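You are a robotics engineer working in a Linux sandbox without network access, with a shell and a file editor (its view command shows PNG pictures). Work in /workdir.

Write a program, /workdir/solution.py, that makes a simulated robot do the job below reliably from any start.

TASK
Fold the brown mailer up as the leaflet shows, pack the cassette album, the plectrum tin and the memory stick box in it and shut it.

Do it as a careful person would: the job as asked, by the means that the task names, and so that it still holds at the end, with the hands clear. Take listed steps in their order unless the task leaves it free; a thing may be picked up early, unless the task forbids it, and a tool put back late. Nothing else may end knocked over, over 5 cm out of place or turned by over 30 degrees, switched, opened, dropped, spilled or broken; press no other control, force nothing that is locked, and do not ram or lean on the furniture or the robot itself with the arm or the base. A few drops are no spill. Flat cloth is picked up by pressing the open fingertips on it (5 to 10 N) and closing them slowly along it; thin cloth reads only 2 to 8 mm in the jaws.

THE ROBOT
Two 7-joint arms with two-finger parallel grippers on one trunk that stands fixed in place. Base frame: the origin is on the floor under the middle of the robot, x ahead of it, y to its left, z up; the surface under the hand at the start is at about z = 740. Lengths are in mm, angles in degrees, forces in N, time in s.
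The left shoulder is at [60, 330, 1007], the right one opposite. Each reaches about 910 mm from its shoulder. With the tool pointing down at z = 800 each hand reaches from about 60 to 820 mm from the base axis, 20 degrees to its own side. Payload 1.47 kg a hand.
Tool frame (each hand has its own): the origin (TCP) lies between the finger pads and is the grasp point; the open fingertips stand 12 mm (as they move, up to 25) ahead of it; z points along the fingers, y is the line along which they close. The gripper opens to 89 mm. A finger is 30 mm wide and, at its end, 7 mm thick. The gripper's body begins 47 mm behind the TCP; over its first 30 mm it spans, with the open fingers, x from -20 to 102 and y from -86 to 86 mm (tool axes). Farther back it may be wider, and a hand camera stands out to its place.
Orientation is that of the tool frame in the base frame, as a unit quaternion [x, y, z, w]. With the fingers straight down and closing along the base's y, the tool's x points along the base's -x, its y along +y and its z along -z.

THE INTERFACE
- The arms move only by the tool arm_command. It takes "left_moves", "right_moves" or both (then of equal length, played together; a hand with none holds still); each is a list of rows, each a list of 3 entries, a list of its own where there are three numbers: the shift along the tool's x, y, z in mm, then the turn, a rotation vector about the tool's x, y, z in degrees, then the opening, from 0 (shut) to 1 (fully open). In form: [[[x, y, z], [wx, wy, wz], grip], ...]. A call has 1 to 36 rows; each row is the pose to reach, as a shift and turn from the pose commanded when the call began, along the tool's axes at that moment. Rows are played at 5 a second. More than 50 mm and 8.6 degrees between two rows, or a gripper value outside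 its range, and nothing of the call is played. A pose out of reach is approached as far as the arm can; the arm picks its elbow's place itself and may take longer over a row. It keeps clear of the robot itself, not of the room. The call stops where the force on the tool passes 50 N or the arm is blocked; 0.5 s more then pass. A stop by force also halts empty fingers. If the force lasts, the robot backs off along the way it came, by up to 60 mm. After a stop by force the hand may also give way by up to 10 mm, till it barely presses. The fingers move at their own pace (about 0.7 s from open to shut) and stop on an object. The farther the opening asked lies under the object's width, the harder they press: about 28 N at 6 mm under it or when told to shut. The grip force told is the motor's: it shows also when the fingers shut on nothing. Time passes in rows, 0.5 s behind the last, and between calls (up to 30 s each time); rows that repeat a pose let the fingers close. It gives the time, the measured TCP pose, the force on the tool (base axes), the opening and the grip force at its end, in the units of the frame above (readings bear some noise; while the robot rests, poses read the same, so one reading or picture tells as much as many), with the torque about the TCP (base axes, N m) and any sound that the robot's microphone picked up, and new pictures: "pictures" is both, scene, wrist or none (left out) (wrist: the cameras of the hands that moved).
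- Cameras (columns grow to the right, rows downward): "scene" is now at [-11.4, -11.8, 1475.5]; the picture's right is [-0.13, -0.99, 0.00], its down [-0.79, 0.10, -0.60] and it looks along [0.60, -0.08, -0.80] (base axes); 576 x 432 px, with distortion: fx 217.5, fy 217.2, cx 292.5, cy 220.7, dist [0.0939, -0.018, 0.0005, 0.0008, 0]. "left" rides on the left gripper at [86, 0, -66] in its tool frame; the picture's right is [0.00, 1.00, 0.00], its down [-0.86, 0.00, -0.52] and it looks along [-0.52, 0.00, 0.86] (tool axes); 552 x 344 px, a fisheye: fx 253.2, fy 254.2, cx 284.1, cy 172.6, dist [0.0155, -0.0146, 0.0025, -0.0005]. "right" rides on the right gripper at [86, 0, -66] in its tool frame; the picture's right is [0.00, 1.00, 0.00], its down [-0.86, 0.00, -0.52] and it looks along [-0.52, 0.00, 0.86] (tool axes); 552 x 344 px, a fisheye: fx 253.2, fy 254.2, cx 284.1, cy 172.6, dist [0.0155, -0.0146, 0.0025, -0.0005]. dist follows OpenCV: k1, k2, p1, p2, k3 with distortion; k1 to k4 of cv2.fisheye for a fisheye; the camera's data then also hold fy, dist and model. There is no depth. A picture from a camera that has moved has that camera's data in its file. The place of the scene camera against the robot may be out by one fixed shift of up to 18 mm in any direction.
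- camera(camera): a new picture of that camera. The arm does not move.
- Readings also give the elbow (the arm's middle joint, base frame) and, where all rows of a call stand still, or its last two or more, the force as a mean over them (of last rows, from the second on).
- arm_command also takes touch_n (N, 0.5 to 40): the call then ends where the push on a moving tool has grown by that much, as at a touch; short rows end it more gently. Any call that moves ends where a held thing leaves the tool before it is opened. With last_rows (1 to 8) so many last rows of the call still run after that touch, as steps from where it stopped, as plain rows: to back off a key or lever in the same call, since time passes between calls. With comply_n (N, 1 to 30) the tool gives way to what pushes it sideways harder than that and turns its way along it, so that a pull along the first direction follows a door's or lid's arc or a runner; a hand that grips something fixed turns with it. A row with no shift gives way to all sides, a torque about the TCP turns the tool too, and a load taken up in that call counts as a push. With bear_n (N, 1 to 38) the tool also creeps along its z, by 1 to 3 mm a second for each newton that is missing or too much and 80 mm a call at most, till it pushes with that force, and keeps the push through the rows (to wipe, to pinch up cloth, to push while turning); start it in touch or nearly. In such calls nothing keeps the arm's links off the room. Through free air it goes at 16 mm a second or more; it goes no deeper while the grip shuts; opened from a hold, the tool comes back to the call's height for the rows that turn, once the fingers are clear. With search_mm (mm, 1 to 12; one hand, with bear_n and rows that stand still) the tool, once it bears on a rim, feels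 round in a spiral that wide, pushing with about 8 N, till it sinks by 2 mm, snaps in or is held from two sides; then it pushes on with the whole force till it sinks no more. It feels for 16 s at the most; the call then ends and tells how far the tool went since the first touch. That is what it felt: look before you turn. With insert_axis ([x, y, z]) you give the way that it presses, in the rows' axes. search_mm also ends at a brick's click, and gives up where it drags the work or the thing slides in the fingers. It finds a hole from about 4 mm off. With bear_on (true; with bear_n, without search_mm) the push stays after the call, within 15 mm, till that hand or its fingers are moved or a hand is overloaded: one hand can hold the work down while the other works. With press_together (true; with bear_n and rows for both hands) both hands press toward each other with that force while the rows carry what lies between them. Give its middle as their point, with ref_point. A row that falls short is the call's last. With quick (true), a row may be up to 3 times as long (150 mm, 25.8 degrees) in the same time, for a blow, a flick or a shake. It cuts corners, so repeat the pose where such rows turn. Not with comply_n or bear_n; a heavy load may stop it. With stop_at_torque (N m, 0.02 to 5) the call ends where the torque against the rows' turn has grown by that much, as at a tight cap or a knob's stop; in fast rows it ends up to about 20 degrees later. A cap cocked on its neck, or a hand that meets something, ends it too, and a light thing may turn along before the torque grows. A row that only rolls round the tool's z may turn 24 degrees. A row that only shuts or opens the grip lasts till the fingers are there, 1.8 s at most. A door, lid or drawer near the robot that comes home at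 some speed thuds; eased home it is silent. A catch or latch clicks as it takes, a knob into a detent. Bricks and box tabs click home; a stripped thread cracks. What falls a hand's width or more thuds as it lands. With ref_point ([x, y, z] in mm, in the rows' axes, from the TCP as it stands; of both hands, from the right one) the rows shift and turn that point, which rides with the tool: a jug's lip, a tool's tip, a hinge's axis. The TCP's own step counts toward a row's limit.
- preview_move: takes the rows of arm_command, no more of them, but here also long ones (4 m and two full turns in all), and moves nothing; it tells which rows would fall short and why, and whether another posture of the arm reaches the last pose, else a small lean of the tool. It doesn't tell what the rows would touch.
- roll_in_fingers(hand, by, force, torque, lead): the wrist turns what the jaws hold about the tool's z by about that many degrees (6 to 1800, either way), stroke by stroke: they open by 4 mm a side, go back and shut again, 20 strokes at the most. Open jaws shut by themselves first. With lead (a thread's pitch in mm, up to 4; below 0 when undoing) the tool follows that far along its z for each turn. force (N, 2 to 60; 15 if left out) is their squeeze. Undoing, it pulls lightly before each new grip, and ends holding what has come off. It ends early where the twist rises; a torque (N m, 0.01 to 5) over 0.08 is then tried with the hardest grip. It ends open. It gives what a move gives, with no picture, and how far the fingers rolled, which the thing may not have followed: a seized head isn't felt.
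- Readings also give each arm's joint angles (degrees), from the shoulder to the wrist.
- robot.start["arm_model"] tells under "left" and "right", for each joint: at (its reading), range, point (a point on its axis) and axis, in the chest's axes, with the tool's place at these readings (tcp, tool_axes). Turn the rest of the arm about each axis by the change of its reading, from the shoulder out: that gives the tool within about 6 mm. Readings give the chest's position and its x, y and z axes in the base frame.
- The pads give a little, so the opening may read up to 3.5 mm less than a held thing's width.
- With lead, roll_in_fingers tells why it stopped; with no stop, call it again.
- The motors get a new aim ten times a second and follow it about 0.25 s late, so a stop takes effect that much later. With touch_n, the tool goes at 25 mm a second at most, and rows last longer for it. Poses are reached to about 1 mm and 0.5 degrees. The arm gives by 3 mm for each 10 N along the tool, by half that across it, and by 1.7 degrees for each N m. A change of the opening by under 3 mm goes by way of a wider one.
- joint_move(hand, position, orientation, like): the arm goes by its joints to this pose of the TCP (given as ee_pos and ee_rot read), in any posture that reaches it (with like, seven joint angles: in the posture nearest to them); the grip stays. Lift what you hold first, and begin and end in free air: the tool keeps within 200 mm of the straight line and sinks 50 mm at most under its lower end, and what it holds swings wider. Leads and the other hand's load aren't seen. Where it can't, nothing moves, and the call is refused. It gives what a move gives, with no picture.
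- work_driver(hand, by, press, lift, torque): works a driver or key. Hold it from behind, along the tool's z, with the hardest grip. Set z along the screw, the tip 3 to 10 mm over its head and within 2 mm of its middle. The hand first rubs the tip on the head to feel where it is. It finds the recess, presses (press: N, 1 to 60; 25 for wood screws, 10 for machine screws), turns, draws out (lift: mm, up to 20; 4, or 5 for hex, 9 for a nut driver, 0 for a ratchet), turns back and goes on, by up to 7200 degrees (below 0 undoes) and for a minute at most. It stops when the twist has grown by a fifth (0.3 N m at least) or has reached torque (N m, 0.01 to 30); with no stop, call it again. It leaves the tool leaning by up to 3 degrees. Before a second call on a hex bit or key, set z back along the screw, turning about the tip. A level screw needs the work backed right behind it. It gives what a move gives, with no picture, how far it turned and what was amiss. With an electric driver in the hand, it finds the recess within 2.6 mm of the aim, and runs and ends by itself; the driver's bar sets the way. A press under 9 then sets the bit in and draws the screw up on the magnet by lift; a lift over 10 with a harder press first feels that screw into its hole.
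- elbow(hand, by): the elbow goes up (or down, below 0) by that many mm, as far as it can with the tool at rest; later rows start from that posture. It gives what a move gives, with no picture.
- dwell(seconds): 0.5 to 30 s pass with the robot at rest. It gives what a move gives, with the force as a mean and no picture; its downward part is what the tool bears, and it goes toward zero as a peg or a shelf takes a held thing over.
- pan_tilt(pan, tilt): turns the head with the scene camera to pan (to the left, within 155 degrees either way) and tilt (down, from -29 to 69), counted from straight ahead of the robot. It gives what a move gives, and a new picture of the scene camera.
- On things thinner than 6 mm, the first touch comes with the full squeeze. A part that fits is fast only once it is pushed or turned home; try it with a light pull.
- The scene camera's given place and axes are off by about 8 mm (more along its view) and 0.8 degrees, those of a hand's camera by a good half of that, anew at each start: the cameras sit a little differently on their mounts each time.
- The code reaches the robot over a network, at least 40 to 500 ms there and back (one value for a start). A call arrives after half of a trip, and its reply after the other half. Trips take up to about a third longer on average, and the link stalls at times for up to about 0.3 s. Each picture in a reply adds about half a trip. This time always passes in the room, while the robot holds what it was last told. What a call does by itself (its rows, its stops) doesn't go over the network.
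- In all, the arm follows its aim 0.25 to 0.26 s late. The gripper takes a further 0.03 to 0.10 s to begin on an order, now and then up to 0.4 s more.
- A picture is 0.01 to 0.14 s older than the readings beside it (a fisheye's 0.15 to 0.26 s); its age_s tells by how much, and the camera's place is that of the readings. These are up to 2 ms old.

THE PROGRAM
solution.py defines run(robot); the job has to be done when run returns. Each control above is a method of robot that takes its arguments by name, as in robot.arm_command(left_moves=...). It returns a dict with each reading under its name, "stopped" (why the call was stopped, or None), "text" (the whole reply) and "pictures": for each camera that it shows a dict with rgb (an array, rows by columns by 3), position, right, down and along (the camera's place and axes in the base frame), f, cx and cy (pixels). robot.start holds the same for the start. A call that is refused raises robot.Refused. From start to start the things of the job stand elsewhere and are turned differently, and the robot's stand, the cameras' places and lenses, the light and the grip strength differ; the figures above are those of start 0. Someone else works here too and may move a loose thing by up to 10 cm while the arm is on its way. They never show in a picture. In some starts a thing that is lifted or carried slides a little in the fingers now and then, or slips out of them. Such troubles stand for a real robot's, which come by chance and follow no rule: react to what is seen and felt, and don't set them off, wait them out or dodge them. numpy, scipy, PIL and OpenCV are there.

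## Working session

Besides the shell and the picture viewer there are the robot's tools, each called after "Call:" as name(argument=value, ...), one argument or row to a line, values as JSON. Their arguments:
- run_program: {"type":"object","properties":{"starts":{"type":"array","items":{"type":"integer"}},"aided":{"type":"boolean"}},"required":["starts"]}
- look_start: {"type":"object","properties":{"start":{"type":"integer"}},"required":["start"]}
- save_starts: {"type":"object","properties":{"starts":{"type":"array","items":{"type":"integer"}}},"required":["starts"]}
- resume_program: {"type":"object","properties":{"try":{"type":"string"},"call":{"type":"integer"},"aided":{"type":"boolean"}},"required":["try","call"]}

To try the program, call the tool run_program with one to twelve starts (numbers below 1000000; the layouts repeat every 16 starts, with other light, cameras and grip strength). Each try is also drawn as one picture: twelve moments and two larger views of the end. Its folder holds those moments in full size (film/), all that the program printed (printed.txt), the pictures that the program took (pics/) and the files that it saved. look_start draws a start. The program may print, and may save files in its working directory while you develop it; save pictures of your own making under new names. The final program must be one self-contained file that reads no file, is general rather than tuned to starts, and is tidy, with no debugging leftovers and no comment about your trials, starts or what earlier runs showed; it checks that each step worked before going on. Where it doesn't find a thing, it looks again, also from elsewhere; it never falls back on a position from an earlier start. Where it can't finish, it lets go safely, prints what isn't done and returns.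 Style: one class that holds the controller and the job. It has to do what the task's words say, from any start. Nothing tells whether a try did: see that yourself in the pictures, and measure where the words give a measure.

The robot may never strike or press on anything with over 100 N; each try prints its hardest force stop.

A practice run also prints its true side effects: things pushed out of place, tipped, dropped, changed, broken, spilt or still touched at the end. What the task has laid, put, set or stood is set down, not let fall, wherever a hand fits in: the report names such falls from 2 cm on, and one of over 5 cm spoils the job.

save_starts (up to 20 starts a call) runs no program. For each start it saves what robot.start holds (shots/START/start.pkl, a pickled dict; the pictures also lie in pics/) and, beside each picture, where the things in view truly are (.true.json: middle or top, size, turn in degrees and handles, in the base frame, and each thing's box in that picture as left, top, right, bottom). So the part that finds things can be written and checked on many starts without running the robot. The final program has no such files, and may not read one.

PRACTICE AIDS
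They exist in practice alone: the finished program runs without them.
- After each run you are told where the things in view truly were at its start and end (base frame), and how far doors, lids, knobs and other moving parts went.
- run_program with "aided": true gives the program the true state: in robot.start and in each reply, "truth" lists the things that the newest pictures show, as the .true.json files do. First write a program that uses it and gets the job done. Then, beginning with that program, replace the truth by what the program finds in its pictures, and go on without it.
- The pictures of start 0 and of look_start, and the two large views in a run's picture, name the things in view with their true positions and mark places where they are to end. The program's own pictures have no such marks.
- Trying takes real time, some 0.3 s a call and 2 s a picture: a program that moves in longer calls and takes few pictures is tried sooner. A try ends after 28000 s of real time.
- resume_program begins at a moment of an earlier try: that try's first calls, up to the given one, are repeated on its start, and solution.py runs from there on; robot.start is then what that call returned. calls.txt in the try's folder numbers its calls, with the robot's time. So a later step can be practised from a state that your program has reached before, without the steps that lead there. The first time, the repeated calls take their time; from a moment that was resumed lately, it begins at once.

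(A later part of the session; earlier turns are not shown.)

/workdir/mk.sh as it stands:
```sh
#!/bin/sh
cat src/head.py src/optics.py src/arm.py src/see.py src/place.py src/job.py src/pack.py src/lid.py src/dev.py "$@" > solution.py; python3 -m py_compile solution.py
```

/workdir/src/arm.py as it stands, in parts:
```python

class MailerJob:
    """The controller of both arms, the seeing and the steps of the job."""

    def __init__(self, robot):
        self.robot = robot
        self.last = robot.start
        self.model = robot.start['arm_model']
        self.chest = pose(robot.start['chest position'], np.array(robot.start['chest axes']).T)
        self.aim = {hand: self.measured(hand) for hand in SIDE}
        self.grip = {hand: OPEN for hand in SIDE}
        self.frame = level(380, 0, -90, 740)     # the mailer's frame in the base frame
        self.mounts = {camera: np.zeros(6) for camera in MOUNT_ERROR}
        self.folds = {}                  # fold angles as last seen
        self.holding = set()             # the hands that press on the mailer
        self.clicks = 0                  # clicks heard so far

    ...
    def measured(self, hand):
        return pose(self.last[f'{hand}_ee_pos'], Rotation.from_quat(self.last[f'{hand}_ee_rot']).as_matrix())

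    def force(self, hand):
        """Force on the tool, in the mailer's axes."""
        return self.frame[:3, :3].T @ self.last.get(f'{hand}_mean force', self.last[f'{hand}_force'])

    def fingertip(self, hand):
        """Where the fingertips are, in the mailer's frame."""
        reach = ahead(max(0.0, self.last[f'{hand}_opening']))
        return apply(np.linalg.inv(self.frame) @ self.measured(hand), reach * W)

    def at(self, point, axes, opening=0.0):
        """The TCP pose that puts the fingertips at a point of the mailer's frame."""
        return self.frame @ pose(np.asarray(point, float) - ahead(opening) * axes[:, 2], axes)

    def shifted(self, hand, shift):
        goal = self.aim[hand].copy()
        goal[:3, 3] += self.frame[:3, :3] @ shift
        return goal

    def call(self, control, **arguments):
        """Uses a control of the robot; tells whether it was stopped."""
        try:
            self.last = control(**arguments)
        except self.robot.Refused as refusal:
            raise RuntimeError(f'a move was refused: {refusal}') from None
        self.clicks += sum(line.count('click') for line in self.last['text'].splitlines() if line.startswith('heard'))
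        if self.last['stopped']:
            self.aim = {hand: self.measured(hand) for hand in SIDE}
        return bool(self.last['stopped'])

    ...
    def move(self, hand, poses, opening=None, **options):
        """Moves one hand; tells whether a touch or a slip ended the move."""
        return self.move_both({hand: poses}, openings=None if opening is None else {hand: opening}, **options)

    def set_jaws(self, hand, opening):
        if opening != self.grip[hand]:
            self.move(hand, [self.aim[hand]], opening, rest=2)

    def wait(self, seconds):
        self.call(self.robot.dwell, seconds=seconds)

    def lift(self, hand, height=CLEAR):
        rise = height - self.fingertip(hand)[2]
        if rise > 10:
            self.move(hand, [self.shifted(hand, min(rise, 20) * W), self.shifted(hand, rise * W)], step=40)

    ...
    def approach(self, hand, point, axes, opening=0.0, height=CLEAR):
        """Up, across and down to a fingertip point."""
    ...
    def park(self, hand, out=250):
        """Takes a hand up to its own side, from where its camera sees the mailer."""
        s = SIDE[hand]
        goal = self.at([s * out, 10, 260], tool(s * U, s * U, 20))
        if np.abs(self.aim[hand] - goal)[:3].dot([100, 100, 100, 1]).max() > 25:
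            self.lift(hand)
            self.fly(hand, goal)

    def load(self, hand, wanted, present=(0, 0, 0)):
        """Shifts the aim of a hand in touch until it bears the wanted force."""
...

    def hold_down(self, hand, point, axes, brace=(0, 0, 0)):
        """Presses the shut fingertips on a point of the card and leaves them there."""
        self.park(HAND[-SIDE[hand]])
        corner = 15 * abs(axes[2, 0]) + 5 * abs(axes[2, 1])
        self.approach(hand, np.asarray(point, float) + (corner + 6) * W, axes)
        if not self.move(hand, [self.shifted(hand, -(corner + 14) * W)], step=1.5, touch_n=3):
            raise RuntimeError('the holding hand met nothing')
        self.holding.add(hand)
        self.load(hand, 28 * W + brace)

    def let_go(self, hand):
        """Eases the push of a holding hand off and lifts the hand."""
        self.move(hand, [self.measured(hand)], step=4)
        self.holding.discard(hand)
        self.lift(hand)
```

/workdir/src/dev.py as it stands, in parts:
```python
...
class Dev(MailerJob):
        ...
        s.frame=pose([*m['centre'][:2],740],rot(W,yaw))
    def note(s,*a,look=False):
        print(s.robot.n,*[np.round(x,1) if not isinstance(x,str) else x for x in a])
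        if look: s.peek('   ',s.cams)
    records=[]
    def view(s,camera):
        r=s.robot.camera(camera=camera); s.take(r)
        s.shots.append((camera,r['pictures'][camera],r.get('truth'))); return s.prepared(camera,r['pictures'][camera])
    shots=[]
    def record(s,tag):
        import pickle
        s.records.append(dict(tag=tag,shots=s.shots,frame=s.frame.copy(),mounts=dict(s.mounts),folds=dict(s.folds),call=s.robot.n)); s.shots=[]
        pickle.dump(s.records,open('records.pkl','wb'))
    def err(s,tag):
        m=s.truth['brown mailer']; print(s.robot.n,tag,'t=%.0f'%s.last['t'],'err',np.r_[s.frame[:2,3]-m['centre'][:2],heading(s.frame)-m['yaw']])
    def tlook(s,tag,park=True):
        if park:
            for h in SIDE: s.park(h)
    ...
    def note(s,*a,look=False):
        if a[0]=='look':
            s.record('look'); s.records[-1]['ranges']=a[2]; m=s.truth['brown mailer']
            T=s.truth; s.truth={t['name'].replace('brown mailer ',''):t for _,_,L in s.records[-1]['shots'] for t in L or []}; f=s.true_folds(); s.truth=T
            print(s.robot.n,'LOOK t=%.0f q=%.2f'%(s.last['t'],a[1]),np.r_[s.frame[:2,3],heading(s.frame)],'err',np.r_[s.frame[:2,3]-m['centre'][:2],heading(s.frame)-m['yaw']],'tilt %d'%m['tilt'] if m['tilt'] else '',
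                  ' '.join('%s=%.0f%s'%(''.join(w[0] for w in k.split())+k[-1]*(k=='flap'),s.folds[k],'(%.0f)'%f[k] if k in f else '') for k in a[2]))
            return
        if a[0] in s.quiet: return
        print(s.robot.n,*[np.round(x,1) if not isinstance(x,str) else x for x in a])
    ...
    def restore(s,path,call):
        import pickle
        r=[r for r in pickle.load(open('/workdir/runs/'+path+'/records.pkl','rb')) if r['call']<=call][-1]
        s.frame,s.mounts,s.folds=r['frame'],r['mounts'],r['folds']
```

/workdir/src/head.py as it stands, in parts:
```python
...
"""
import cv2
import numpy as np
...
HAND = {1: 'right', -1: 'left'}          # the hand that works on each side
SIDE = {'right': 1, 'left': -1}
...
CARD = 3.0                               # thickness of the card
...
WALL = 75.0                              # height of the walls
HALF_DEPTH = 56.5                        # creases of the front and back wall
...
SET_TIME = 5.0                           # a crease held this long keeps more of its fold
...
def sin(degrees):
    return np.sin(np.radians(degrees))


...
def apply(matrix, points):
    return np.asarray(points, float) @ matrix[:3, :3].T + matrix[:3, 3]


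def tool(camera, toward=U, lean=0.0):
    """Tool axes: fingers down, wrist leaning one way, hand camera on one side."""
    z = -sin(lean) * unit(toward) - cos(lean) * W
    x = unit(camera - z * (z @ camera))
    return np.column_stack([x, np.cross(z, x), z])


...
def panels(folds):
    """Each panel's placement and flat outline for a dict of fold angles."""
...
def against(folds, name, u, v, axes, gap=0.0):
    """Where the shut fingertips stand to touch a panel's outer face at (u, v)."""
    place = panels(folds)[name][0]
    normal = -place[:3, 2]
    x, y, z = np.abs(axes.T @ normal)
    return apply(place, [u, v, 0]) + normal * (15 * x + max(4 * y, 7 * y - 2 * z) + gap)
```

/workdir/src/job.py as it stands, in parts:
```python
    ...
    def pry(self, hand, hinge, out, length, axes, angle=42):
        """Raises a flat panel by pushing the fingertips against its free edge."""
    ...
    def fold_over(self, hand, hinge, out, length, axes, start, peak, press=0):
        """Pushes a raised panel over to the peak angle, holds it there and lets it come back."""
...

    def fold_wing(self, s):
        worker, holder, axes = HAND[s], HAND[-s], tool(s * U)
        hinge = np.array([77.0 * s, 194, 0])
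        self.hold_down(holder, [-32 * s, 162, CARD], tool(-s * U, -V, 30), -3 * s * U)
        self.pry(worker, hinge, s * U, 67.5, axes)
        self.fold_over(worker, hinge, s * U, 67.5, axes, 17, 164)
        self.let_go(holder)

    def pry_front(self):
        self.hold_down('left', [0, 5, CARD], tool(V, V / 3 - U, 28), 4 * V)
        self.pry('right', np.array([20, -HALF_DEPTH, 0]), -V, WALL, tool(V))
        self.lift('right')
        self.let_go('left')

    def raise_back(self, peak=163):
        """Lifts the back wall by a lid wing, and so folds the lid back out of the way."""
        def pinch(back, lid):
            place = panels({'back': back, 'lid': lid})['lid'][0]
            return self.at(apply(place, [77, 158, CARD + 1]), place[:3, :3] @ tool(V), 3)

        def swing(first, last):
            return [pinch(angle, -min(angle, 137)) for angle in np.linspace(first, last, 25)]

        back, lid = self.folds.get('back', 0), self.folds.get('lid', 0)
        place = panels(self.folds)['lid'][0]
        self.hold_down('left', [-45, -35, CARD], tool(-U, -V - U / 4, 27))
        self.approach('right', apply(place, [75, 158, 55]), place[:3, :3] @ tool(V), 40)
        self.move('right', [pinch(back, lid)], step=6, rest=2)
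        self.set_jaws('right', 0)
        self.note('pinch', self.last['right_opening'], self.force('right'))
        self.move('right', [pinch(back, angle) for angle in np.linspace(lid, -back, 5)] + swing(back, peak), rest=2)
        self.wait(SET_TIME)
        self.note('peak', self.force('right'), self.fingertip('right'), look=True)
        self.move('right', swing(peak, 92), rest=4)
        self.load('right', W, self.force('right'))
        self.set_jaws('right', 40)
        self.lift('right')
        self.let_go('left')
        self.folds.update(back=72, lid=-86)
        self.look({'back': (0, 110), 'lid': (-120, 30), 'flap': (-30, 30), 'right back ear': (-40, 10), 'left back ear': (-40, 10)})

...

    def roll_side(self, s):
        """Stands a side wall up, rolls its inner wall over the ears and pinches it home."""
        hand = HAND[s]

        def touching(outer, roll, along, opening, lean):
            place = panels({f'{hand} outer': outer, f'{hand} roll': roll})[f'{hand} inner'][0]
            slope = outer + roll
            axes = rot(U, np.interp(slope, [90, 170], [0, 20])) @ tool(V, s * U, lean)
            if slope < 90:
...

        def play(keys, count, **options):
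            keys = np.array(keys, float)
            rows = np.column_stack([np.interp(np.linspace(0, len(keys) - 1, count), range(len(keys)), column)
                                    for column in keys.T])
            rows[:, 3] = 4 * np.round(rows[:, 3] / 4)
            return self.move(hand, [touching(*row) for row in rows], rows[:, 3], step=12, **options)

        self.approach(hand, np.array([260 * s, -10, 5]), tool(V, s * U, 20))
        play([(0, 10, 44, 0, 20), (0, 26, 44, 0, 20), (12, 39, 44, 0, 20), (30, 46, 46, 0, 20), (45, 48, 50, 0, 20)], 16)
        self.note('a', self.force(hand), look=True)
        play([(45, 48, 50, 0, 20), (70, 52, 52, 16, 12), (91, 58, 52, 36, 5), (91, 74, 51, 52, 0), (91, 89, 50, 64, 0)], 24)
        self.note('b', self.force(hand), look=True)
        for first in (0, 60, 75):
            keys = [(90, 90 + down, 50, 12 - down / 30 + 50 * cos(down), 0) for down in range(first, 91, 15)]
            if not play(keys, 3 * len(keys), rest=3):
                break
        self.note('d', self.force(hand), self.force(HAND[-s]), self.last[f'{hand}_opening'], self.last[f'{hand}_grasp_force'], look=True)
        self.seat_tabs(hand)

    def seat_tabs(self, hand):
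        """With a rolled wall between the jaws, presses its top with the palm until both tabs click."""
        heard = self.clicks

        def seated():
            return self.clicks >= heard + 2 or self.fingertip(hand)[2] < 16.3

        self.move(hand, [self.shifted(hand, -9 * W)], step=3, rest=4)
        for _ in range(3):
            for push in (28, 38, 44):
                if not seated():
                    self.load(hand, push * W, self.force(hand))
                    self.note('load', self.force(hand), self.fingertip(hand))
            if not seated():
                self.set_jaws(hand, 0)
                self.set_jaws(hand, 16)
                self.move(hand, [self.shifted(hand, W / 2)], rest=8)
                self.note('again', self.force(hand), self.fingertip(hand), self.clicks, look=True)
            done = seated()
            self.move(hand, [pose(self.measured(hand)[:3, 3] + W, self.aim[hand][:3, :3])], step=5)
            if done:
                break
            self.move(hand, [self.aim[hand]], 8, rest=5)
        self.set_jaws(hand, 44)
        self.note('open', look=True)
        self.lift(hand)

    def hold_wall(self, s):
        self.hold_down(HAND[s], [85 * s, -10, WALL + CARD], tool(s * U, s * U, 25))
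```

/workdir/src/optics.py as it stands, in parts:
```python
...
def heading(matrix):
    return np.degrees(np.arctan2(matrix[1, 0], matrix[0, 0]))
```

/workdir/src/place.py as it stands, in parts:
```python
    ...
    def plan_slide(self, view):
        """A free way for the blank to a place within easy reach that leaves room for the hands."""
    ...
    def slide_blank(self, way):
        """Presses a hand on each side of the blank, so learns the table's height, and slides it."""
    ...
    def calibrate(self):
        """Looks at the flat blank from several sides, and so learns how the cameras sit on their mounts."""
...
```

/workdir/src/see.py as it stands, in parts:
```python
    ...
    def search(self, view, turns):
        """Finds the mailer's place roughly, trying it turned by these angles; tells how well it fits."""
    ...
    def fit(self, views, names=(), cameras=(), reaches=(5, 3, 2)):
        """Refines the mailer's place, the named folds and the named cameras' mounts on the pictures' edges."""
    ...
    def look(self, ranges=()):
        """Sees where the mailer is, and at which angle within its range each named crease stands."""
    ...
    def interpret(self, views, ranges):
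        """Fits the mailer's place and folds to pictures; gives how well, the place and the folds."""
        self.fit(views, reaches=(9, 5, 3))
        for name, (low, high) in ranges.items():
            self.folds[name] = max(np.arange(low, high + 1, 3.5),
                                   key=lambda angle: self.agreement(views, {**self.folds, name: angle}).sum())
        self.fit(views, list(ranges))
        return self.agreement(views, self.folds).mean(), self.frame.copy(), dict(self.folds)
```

```bash
cd /workdir; python3 - <<'E'
s=open('src/arm.py').read()
s=s.replace('raise RuntimeError','raise Mishap')
a=s.index('    def hold_down')
s=s[:a]+'''    def hold_down(self, hand, point, axes, brace=(0, 0, 0)):
        """Presses the shut fingertips on a point of the card and leaves them there."""
        point = np.asarray(point, float) + (15 * abs(axes[2, 0]) + 5 * abs(axes[2, 1])) * W
        if hand in self.holding and np.linalg.norm(self.fingertip(hand) - point) < 12:
            if self.force(hand)[2] < 20:
                self.load(hand, 28 * W + brace, self.force(hand))
            return
        if self.holding:
            self.let_go()
            self.look()
        self.park(HAND[-SIDE[hand]])
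        self.approach(hand, point + 6 * W, axes)
        if not self.move(hand, [self.shifted(hand, -14 * W)], step=1.5, touch_n=3):
            raise Mishap('the holding hand met nothing')
        self.holding.add(hand)
        self.load(hand, 28 * W + brace)
        self.look()
        if np.linalg.norm(self.fingertip(hand) - point) > 12:
            raise Mishap('the mailer was not where it had been seen')

    def let_go(self):
        """Eases the push of the holding hand off and lifts it."""
        while self.holding:
            hand = self.holding.pop()
            self.move(hand, [self.measured(hand)], step=4)
            self.lift(hand)

    def withdraw(self):
        """Takes both hands off the work after a mishap."""
        for hand in sorted(SIDE, key=self.holding.__contains__):
            self.move(hand, [self.measured(hand)], step=4)
            if self.last[f'{hand}_opening'] > 1.5:
                self.set_jaws(hand, max(self.grip[hand], self.last[f'{hand}_opening'] + 30, 40))
            self.lift(hand)
        self.holding.clear()

    def achieve(self, what, step, ranges, done, tries=3):
        """Does a step and looks at the creases that it moves, until it has worked."""
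        for _ in range(tries):
            if done():
                return
            try:
                step()
            except Mishap as mishap:
                print(f'{what}: {mishap}')
                self.withdraw()
            self.look(ranges)
        if not done():
            raise Mishap(f'{what} did not work')
'''
s=s.replace('''class MailerJob:''','''class MailerJob:''')
s=s.replace("        self.folds = {}  ","        self.folds = defaultdict(float)  ")
open('src/arm.py','w').write(s)
s=open('src/head.py').read()
s=s.replace('import cv2','from collections import defaultdict\n\nimport cv2').replace("DARK =","Mishap = RuntimeError\nDARK =")
open('src/head.py','w').write(s)
for f in ('see','place'):
    s=open(f'src/{f}.py').read().replace('raise RuntimeError','raise Mishap').replace('dict(self.folds)','self.folds.copy()'); open(f'src/{f}.py','w').write(s)
s=open('src/job.py').read()
a=s.index('    def fold_wing'); b=s.index('    def roll_side')
s=s[:a]+'''    def fold_wing(self, s):
        hinge, axes = np.array([77.0 * s, 194, 0]), tool(s * U)
        self.hold_down(HAND[-s], [-32 * s, 162, CARD], tool(-s * U, -V, 30), -3 * s * U)
        if self.folds[f'{HAND[s]} wing'] < 12:
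            self.pry(HAND[s], hinge, s * U, 67.5, axes)
        self.fold_over(HAND[s], hinge, s * U, 67.5, axes, 17, 164)

    def pry_front(self):
        self.hold_down('left', [0, 5, CARD], tool(V, V / 3 - U, 28), 4 * V)
        self.pry('right', np.array([20, -HALF_DEPTH, 0]), -V, WALL, tool(V))

    def swing_back(self, s, peak, end):
        """Pinches a wing, which keeps the lid level, and swings the back wall forward by it."""
        def pinch(back, lid):
            place = panels({'back': back, 'lid': lid})['lid'][0]
            return self.at(apply(place, [77 * s, 158, CARD + 1]), place[:3, :3] @ tool(V), 3)

        def swing(first, last):
            return [pinch(angle, -min(angle, 137)) for angle in np.linspace(first, last, 2 + int(abs(last - first) / 6))]

        hand, back, lid = HAND[s], self.folds['back'], self.folds['lid']
        place = panels(self.folds)['lid'][0]
        self.approach(hand, apply(place, [75 * s, 158, 55]), place[:3, :3] @ tool(V), 40)
        self.move(hand, [pinch(back, lid)], step=6, rest=2)
        self.set_jaws(hand, 0)
        if self.last[f'{hand}_opening'] < 1.5:
            raise Mishap('the fingers missed the wing')
        self.move(hand, [pinch(back, angle) for angle in np.linspace(lid, -back, 5)] + swing(back, peak), rest=2)
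        self.wait(SET_TIME)
        self.note('peak', self.force(hand), self.fingertip(hand))
        self.move(hand, swing(peak, end), rest=4)
        self.load(hand, W, self.force(hand))
        self.set_jaws(hand, 40)

    def raise_back(self):
        self.hold_down('left', [-45, -35, CARD], tool(-U, -V - U / 4, 27))
        self.swing_back(1, 163, 92)
        self.folds.update(back=78, lid=-86)

    def hold_side(self, s):
        self.hold_down(HAND[s], [143 * s, 10, CARD], tool(s * U, s * U, 25))

    def raise_front(self):
        self.hold_side(-1)
        self.fold_over('right', np.array([-22, -HALF_DEPTH, 0]), -V, WALL, tool(V), 17, 152, 14)
        self.folds['front'] = 86

    def tuck_ear(self, s, f):
        """Sweeps the ear of a standing wall round into the box."""
        hand, wall = HAND[s], 'back' if f > 0 else 'front'
        name, axes = f'{hand} {wall} ear', tool(V, s * U, 35)

        def touching(angle, gap=0.0):
            if angle < 0:
                return np.array([s * (121 + 0.3 * angle), f * (HALF_DEPTH + 16.5 - 52 * sin(angle)), 19])
            return against({wall: self.folds[wall], name: angle}, name, s * 121, f * (HALF_DEPTH + 18), axes, gap)

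        self.hold_side(-s)
        start, peak = min(self.folds[name] - 20, 20), 146 if self.folds[name] < 30 else 155
        self.approach(hand, touching(max(start, -70)) + 4 * f * V, axes)
        self.move(hand, [self.at(touching(angle), axes) for angle in np.arange(peak, start, -10)[::-1]],
                  step=10, rest=2)
        self.wait(SET_TIME)
        self.move(hand, [self.at(touching(angle, 1), axes) for angle in np.linspace(peak, 85, 7)[1:]], step=12)

    def straighten_front(self):
        """Nudges the front wall upright again; its crease then keeps it there."""
        axes = tool(V)
        self.hold_side(1)
        self.approach('left', np.array([-25, -HALF_DEPTH - 48, 50]), axes)
        self.move('left', [self.at([-25, -HALF_DEPTH - 12, 50], axes)], step=6, rest=3)
        self.move('left', [self.shifted('left', -15 * V)], step=6)

    def straighten_back(self):
        self.hold_side(1)
        self.swing_back(-1, 104, 94)

    def hold_for_side(self, s, lifting):
        """Holds the mailer from the far side: by the finished wall, else by the base or the flat wall."""
        if self.rolled(-s):
            self.hold_down(HAND[-s], [-85 * s, -10, WALL + CARD], tool(-s * U, -s * U, 25))
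        elif lifting:
            self.hold_down(HAND[-s], [-25 * s, 0, CARD], tool(V, -s * U, 12), -4 * s * U)
        else:
            self.hold_side(-s)

    def rolled(self, s):
        return self.folds[f'{HAND[s]} outer'] > 82 and self.folds[f'{HAND[s]} roll'] > 168

    def pry_side(self, s):
        self.hold_for_side(s, lifting=True)
        self.pry(HAND[s], np.array([166.7 * s, 0, 0]), s * U, 77.3, tool(s * U), 55)

'''+s[b:]
s=s.replace("        self.approach(hand, np.array([260 * s, -10, 5]), tool(V, s * U, 20))","        self.hold_for_side(s, lifting=False)\n        self.approach(hand, np.array([260 * s, -10, 5]), tool(V, s * U, 20))")
s=s.replace("        self.seat_tabs(hand)\n","        self.seat_tabs(hand)\n        self.folds.update({f'{hand} outer': 90, f'{hand} roll': 180})\n")
s=s[:s.index('    def hold_wall')]+'''    def fold_box(self):
        """Folds the flat blank into an open box."""
        def stands(name, least):
            return lambda: self.folds[name] >= least

        ears = {wall: {f'{hand} {wall} ear': (-45, 10) for hand in SIDE} for wall in ('front', 'back')}
        for s, hand in HAND.items():
            name = f'{hand} wing'
            self.achieve(f'folding the {name}', partial(self.fold_wing, s), {name: (0, 130)}, stands(name, 78))
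        self.achieve('lifting the front wall', self.pry_front, {'front': (0, 50)}, stands('front', 9))
        self.achieve('raising the back wall', self.raise_back,
                     {'back': (0, 110), 'lid': (-120, 30), 'flap': (-25, 25), **ears['back']},
                     lambda: self.folds['back'] > 62 and self.folds['lid'] < -62)
        self.achieve('raising the front wall', self.raise_front, {'front': (0, 115), **ears['front']},
                     stands('front', 70))
        for s, hand in HAND.items():
            for f, wall in ((-1, 'front'), (1, 'back')):
                name = f'{hand} {wall} ear'
                self.achieve(f'turning the {name} in', partial(self.tuck_ear, s, f),
                             {wall: (55, 105), name: (-45, 125)}, stands(name, 62))
        self.achieve('straightening the front wall', self.straighten_front, {'front': (55, 110)}, stands('front', 84))
        self.achieve('straightening the back wall', self.straighten_back, {'back': (55, 110), 'lid': (-115, -55)},
                     stands('back', 84))
        for s in (-1, 1):
            outer, roll = f'{HAND[s]} outer', f'{HAND[s]} roll'
            self.achieve(f'lifting the {HAND[s]} wall', partial(self.pry_side, s), {roll: (0, 70)}, stands(roll, 14))
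            self.achieve(f'rolling the {HAND[s]} wall', partial(self.roll_side, s),
                         {outer: (0, 100), roll: (0, 185), 'back': (70, 100), 'front': (70, 100)},
                         partial(self.rolled, s), 1)
'''
open('src/job.py','w').write(s)
s=open('src/head.py').read()
s=s.replace('from collections import defaultdict\n','from collections import defaultdict\nfrom functools import partial\n')
open('src/head.py','w').write(s)
s=open('src/dev.py').read()
s=s.replace("s.frame,s.mounts,s.folds=r['frame'],r['mounts'],r['folds']","s.frame,s.mounts,s.folds=r['frame'],r['mounts'],defaultdict(float,r['folds'])\n        s.holding={h for h in SIDE if s.force(h)[2]>10}\n        for h in s.holding: s.aim[h]=r.get('aim',s.aim)[h]")
s=s.replace("call=s.robot.n))","call=s.robot.n+s.base,aim=dict(s.aim)))").replace("    shots=[]\n","    shots=[]; base=0\n")
s=s.replace("            print(s.robot.n,'LOOK","            if not a[2] and a[1]>0.25 and np.abs(np.r_[s.frame[:2,3]-m['centre'][:2],heading(s.frame)-m['yaw']]).max()<1.8: return\n            print(s.robot.n,'LOOK")
open('src/dev.py','w').write(s)
E
cat > x4.py <<'E'
def run(robot):
    j=Dev(robot); j.restore('058_start14',112); j.folds.update({'right wing':100,'left wing':96,'front':14})
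    j.fold_box(); j.let_go(); j.look()
E
./mk.sh x4.py
```

```text
(no output)
```

Call:
resume_program(
  try="058_start14",
  call=112,
  aided=true,
)

```text
start 14: the program crashed; ended at 645 s after 158 calls; force stops 0; side effects: order box right side is still touched; picture: runs/063_start14/film.png
truly, at the start (base frame, mm): brown mailer middle [479.0, -59.0, 741.0], turned -74.0 degrees; cassette album middle [657.0, 246.0, 774.0], turned -42.0 degrees; brown mailer inside top [482.0, -58.0, 743.0], turned -74.0 degrees; plectrum tin middle [677.0, -274.0, 748.0], turned -96.0 degrees; memory stick box middle [436.0, -316.0, 748.0], turned 82.0 degrees; brown mailer right inner wall middle [537.0, -257.0, 741.0], turned to 0.0 degrees (shut 90.0, open 0.0); brown mailer right wall top middle [526.0, -219.0, 741.0], turned to 0.0 degrees (shut 90.0, open 0.0); brown mailer right outer wall middle [514.0, -180.0, 741.0], turned to -0.0 degrees (shut 90.0, open 0.0); yellow-dot piano key middle [590.0, -448.0, 748.0], turned -90.0 degrees; brown mailer right back ear middle [599.0, -138.0, 741.0], turned to 0.0 degrees (shut 90.0, open 0.0); brown mailer right front ear middle [421.0, -191.0, 741.0], turned to -0.0 degrees (shut 90.0, open 0.0); black piano key middle [610.0, -503.0, 753.0], turned -92.0 degrees; brown mailer left wall top middle [432.0, 101.0, 741.0], turned to 0.0 degrees (shut 90.0, open 0.0); green-dot piano key middle [420.0, -440.0, 748.0], turned -88.0 degrees; brown mailer left inner wall middle [420.0, 140.0, 741.0], turned to 0.0 degrees (shut 90.0, open 0.0); brown mailer left outer wall middle [443.0, 62.0, 741.0], turned to -0.0 degrees (shut 90.0, open 0.0)
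truly, at the end (base frame, mm): brown mailer middle [434.0, 10.0, 742.0], turned -77.0 degrees; cassette album middle [657.0, 246.0, 774.0], turned -42.0 degrees; brown mailer inside top [438.0, 11.0, 743.0], turned -77.0 degrees; memory stick box middle [436.0, -316.0, 748.0], turned 82.0 degrees; brown mailer right wall top middle [472.0, -153.0, 741.0], turned to 1.7 degrees (shut 90.0, open 0.0); brown mailer right outer wall middle [463.0, -113.0, 741.0], turned to -0.1 degrees (shut 90.0, open 0.0); brown mailer right inner wall middle [481.0, -192.0, 743.0], turned to 0.3 degrees (shut 90.0, open 0.0); brown mailer right back ear middle [490.0, -67.0, 781.0], turned to 85.5 degrees (shut 90.0, open 0.0); brown mailer right front ear middle [422.0, -83.0, 779.0], turned to 84.8 degrees (shut 90.0, open 0.0); brown mailer right lid wing middle [572.0, -38.0, 840.0], turned to 89.7 degrees (shut 90.0, open 0.0); brown mailer back wall middle [495.0, 24.0, 779.0], turned to 81.7 degrees (shut 90.0, open 0.0); brown mailer front wall middle [378.0, -3.0, 779.0], turned to 87.6 degrees (shut 90.0, open 0.0); brown mailer lid middle [553.0, 37.0, 812.0], turned to -85.4 degrees (shut 90.0, open 0.0); brown mailer left back ear middle [450.0, 104.0, 781.0], turned to 82.2 degrees (shut 90.0, open 0.0); brown mailer left front ear middle [383.0, 87.0, 779.0], turned to 85.1 degrees (shut 90.0, open 0.0); brown mailer tuck flap middle [639.0, 57.0, 806.0], turned to 0.0 degrees (shut 90.0, open 0.0)
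truly, parts that move: brown mailer right inner wall turns from 90 (shut) to 0 (open) degrees: 0 at the start, -0.1 to 0.4 on the way, 0.3 at the end; brown mailer right wall top turns from 90 (shut) to 0 (open) degrees: 0 at the start, 0 to 1.7 on the way, 1.7 at the end; brown mailer right outer wall turns from 90 (shut) to 0 (open) degrees: -0 at the start, -0.1 to 0.2 on the way, -0.1 at the end; brown mailer right back ear turns from 90 (shut) to 0 (open) degrees: 0 at the start, -66.6 to 146.5 on the way, 85.5 at the end; brown mailer right front ear turns from 90 (shut) to 0 (open) degrees: -0 at the start, -23.8 to 145.6 on the way, 84.8 at the end; brown mailer left wall top turns from 90 (shut) to 0 (open) degrees: 0 at the start, 0 to 1.4 on the way, 1.1 at the end; brown mailer left inner wall turns from 90 (shut) to 0 (open) degrees: 0 at the start, -0.1 to 0 on the way, -0.1 at the end; brown mailer left outer wall turns from 90 (shut) to 0 (open) degrees: -0 at the start, -0.1 to 0.7 on the way, 0 at the end
15 peak [ 2.7 -1.7  9. ] [77.4  9.1 41.8]
23 LOOK t=312 q=0.28 [443.7  10.6 -85.2] err [ 0.7 -0.4  0.8]  b=80(81) l=-89(-89) fp=-1 rbe=-37 lbe=-37(-36)
46 peak [-0.3 -1.5 10.5] [-21.9 -21.9  31.7]
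51 LOOK t=379 q=0.38 [448.8  12.6 -83.4] err [-0.2  0.6  0.6]  f=88(87) rfe=-10 lfe=-8(-10)
61 LOOK t=410 q=0.39 [451.2  12.7 -82.6] err [0.2 0.7 0.4]  f=79(78) rfe=84(85)
71 LOOK t=442 q=0.39 [451.6  11.9 -82.6] err [ 0.6 -0.1  0.4]  b=81(80) rbe=86(86)
95 LOOK t=493 q=0.38 [452.3  13.1 -82.6] err [0.3 0.1 0.4]  f=76(76) lfe=85(85)
105 LOOK t=523 q=0.38 [452.3  13.2 -82.6] err [0.3 0.2 0.4]  b=75(73) lbe=83(82)
114 LOOK t=544 q=0.38 [453.3  13.8 -82.9] err [0.3 0.8 1.1]  f=89(88)
121 peak [0.3 4.7 2.9] [-79.2  69.   79.7]
129 LOOK t=576 q=0.38 [447.2  13.4 -81.1] err [0.2 0.4 0.9]  b=82(82) l=-85(-84)
136 peak [-0.6  4.8  1.6] [-78.6  69.   79.9]
143 LOOK t=608 q=0.37 [439.9  11.7 -78.7] err [-0.1  0.7  0.3]  b=82(82) l=-86(-86)
150 peak [-0.9  5.3  3.9] [-78.8  69.3  79.6]
158 LOOK t=644 q=0.38 [433.9   9.8 -76.6] err [-0.1 -0.2  0.4]  b=82(82) l=-86(-85)
Traceback (most recent call last):
  File "solution.py", line 1092, in run
    j.fold_box(); j.let_go(); j.look()
    ~~~~~~~~~~^^
  File "solution.py", line 918, in fold_box
    self.achieve('straightening the back wall', self.straighten_back, {'back': (55, 110), 'lid': (-115, -55)},
    ~~~~~~~~~~~~^^^^^^^^^^^^^^^^^^^^^^^^^^^^^^^^^^^^^^^^^^^^^^^^^^^^^^^^^^^^^^^^^^^^^^^^^^^^^^^^^^^^^^^^^^^^^^
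  File "solution.py", line 431, in achieve
    raise Mishap(f'{what} did not work')
RuntimeError: straightening the back wall did not work
```

```bash
cd /workdir; tail -n 3 runs/063_start14/calls.txt; python3 - <<'E'
s=open('src/job.py').read()
a=s.index("        self.achieve('straightening the front wall'"); b=s.index("        for s in (-1, 1):\n            outer")
s=s[:a]+'''        if self.folds['front'] < 84:
            self.straighten_front()
            self.look({'front': (55, 110)})
        if self.folds['back'] < 81:
            self.straighten_back()
            self.look({'back': (55, 110), 'lid': (-115, -55)})
'''+s[b:]
s=s.replace("self.swing_back(-1, 104, 94)","self.swing_back(-1, 102, 94)")
open('src/job.py','w').write(s)
E
cat > x4.py <<'E'
def run(robot):
    j=Dev(robot); j.restore('063_start14',129); j.base=241; j.quiet=()
    j.fold_box(); j.let_go(); j.look()
E
./mk.sh x4.py
```

```text
268 644.0 s joint_move
269 644.1 s camera
270 644.4 s camera
```

Call:
resume_program(
  try="063_start14",
  call=241,
  aided=true,
)

```text
start 14: the program crashed; ended at 697 s after 58 calls; force stops 0; side effects: order box right side is still touched; picture: runs/064_start14/film.png
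truly, at the start (base frame, mm): brown mailer middle [479.0, -59.0, 741.0], turned -74.0 degrees; cassette album middle [657.0, 246.0, 774.0], turned -42.0 degrees; brown mailer inside top [482.0, -58.0, 743.0], turned -74.0 degrees; plectrum tin middle [677.0, -274.0, 748.0], turned -96.0 degrees; memory stick box middle [436.0, -316.0, 748.0], turned 82.0 degrees; brown mailer right inner wall middle [537.0, -257.0, 741.0], turned to 0.0 degrees (shut 90.0, open 0.0); brown mailer right wall top middle [526.0, -219.0, 741.0], turned to 0.0 degrees (shut 90.0, open 0.0); brown mailer right outer wall middle [514.0, -180.0, 741.0], turned to -0.0 degrees (shut 90.0, open 0.0); yellow-dot piano key middle [590.0, -448.0, 748.0], turned -90.0 degrees; brown mailer right back ear middle [599.0, -138.0, 741.0], turned to 0.0 degrees (shut 90.0, open 0.0); brown mailer right front ear middle [421.0, -191.0, 741.0], turned to -0.0 degrees (shut 90.0, open 0.0); black piano key middle [610.0, -503.0, 753.0], turned -92.0 degrees; brown mailer left wall top middle [432.0, 101.0, 741.0], turned to 0.0 degrees (shut 90.0, open 0.0); green-dot piano key middle [420.0, -440.0, 748.0], turned -88.0 degrees; brown mailer left inner wall middle [420.0, 140.0, 741.0], turned to 0.0 degrees (shut 90.0, open 0.0); brown mailer left outer wall middle [443.0, 62.0, 741.0], turned to -0.0 degrees (shut 90.0, open 0.0)
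truly, at the end (base frame, mm): brown mailer middle [449.0, 13.0, 742.0], turned -81.0 degrees; cassette album middle [657.0, 246.0, 774.0], turned -42.0 degrees; brown mailer inside top [453.0, 13.0, 743.0], turned -81.0 degrees; memory stick box middle [436.0, -316.0, 748.0], turned 82.0 degrees; brown mailer right wall top middle [474.0, -152.0, 741.0], turned to 1.5 degrees (shut 90.0, open 0.0); brown mailer right outer wall middle [468.0, -112.0, 741.0], turned to -0.1 degrees (shut 90.0, open 0.0); brown mailer right inner wall middle [480.0, -192.0, 743.0], turned to 0.5 degrees (shut 90.0, open 0.0); brown mailer right back ear middle [498.0, -69.0, 780.0], turned to 83.8 degrees (shut 90.0, open 0.0); brown mailer right front ear middle [429.0, -78.0, 779.0], turned to 87.0 degrees (shut 90.0, open 0.0); brown mailer right lid wing middle [580.0, -45.0, 841.0], turned to 89.5 degrees (shut 90.0, open 0.0); brown mailer back wall middle [509.0, 22.0, 779.0], turned to 83.2 degrees (shut 90.0, open 0.0); brown mailer front wall middle [390.0, 4.0, 779.0], turned to 86.3 degrees (shut 90.0, open 0.0); brown mailer lid middle [568.0, 31.0, 813.0], turned to -86.4 degrees (shut 90.0, open 0.0); brown mailer left inner wall middle [436.0, 93.0, 780.0], turned to 95.7 degrees (shut 90.0, open 0.0); brown mailer left back ear middle [471.0, 102.0, 780.0], turned to 89.6 degrees (shut 90.0, open 0.0); brown mailer left outer wall middle [435.0, 100.0, 779.0], turned to 89.6 degrees (shut 90.0, open 0.0)
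truly, parts that move: brown mailer right inner wall turns from 90 (shut) to 0 (open) degrees: 0 at the start, -0.1 to 0.7 on the way, 0.5 at the end; brown mailer right wall top turns from 90 (shut) to 0 (open) degrees: 0 at the start, 0 to 1.5 on the way, 1.5 at the end; brown mailer right outer wall turns from 90 (shut) to 0 (open) degrees: -0 at the start, -0.4 to 4.9 on the way, -0.1 at the end; brown mailer right back ear turns from 90 (shut) to 0 (open) degrees: 0 at the start, -66.5 to 143.1 on the way, 83.8 at the end; brown mailer right front ear turns from 90 (shut) to 0 (open) degrees: -0 at the start, -26.3 to 149.2 on the way, 87 at the end; brown mailer left wall top turns from 90 (shut) to 0 (open) degrees: 0 at the start, 0 to 84.6 on the way, 83.7 at the end; brown mailer left inner wall turns from 90 (shut) to 0 (open) degrees: 0 at the start, -0.1 to 121.4 on the way, 95.7 at the end; brown mailer left outer wall turns from 90 (shut) to 0 (open) degrees: -0 at the start, -0.1 to 90.4 on the way, 89.6 at the end
19 pry -7.7 [-13.9  -0.3   2.7] [-257.1   -1.2    0.5]
20 top [-1.4 -0.2  0.8] [-221.3    0.4   57.6]
25 LOOK t=625 q=0.30 [449.2  14.1 -80.7] err [0.2 1.1 0.3]  lr=23
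43 a [-1.5  0.8 -0.6]
44 b [ 0.3 -0.7  0.5]
45 d [ 1.  -0.9  5.5] [ 0.4 -0.1 25.9] 10.3 5.1
48 load [ 1.1 -0.  29.3] [-83.3  -9.8  18.5]
49 load [-0.1  1.2 36.5] [-83.4 -10.2  17.8]
  ! 51 heard: click, click
52 load [ 0.7  1.3 43. ] [-83.7 -10.1  16.3]
54 open
58 LOOK t=696 q=0.37 [447.5  12.  -80.5] err [-1.5 -1.   0.5]  lo=90 lr=164(96) b=81(83) f=89(86)
Traceback (most recent call last):
  File "solution.py", line 1095, in run
    j.fold_box(); j.let_go(); j.look()
    ~~~~~~~~~~^^
  File "solution.py", line 926, in fold_box
    self.achieve(f'rolling the {HAND[s]} wall', partial(self.roll_side, s),
    ~~~~~~~~~~~~^^^^^^^^^^^^^^^^^^^^^^^^^^^^^^^^^^^^^^^^^^^^^^^^^^^^^^^^^^^
  File "solution.py", line 431, in achieve
    raise Mishap(f'{what} did not work')
RuntimeError: rolling the left wall did not work
```

```bash
cd /workdir; python3 - <<'E'
s=open('src/job.py').read()
s=s.replace("""        self.seat_tabs(hand)
        self.folds.update({f'{hand} outer': 90, f'{hand} roll': 180})
""","""        if self.seat_tabs(hand):
            self.seated.add(s)
        self.folds.update({f'{hand} outer': 90, f'{hand} roll': 180})
""")
s=s.replace("""        self.note('open', look=True)
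        self.lift(hand)
""","""        return done
""")
s=s.replace("return self.folds[f'{HAND[s]} outer'] > 82 and self.folds[f'{HAND[s]} roll'] > 168","return s in self.seated and self.folds[f'{HAND[s]} outer'] > 82")
s=s.replace("{outer: (0, 100), roll: (0, 185), 'back': (70, 100), 'front': (70, 100)}","{outer: (0, 100), 'back': (70, 100), 'front': (70, 100)}")
open('src/job.py','w').write(s)
s=open('src/arm.py').read()
s=s.replace("        self.clicks = 0 ","        self.seated = set()              # the sides whose tabs have clicked home\n        self.clicks = 0 ")
open('src/arm.py','w').write(s)
E
cat > x5.py <<'E'
def run(robot):
    j=Dev(robot)
    for h in SIDE: j.park(h,400)
    v=j.view('scene'); j.search(v,range(-180,180,4)); j.fit([v]); j.err('scene'); j.record('map')
    j.slide_blank(j.plan_slide(v)); j.calibrate(); j.err('calibrated'); j.record('calibrate')
    j.fold_box(); j.let_go(); j.look({'lid':(-120,-40)})
E
./mk.sh x5.py
```

```text
(no output)
```

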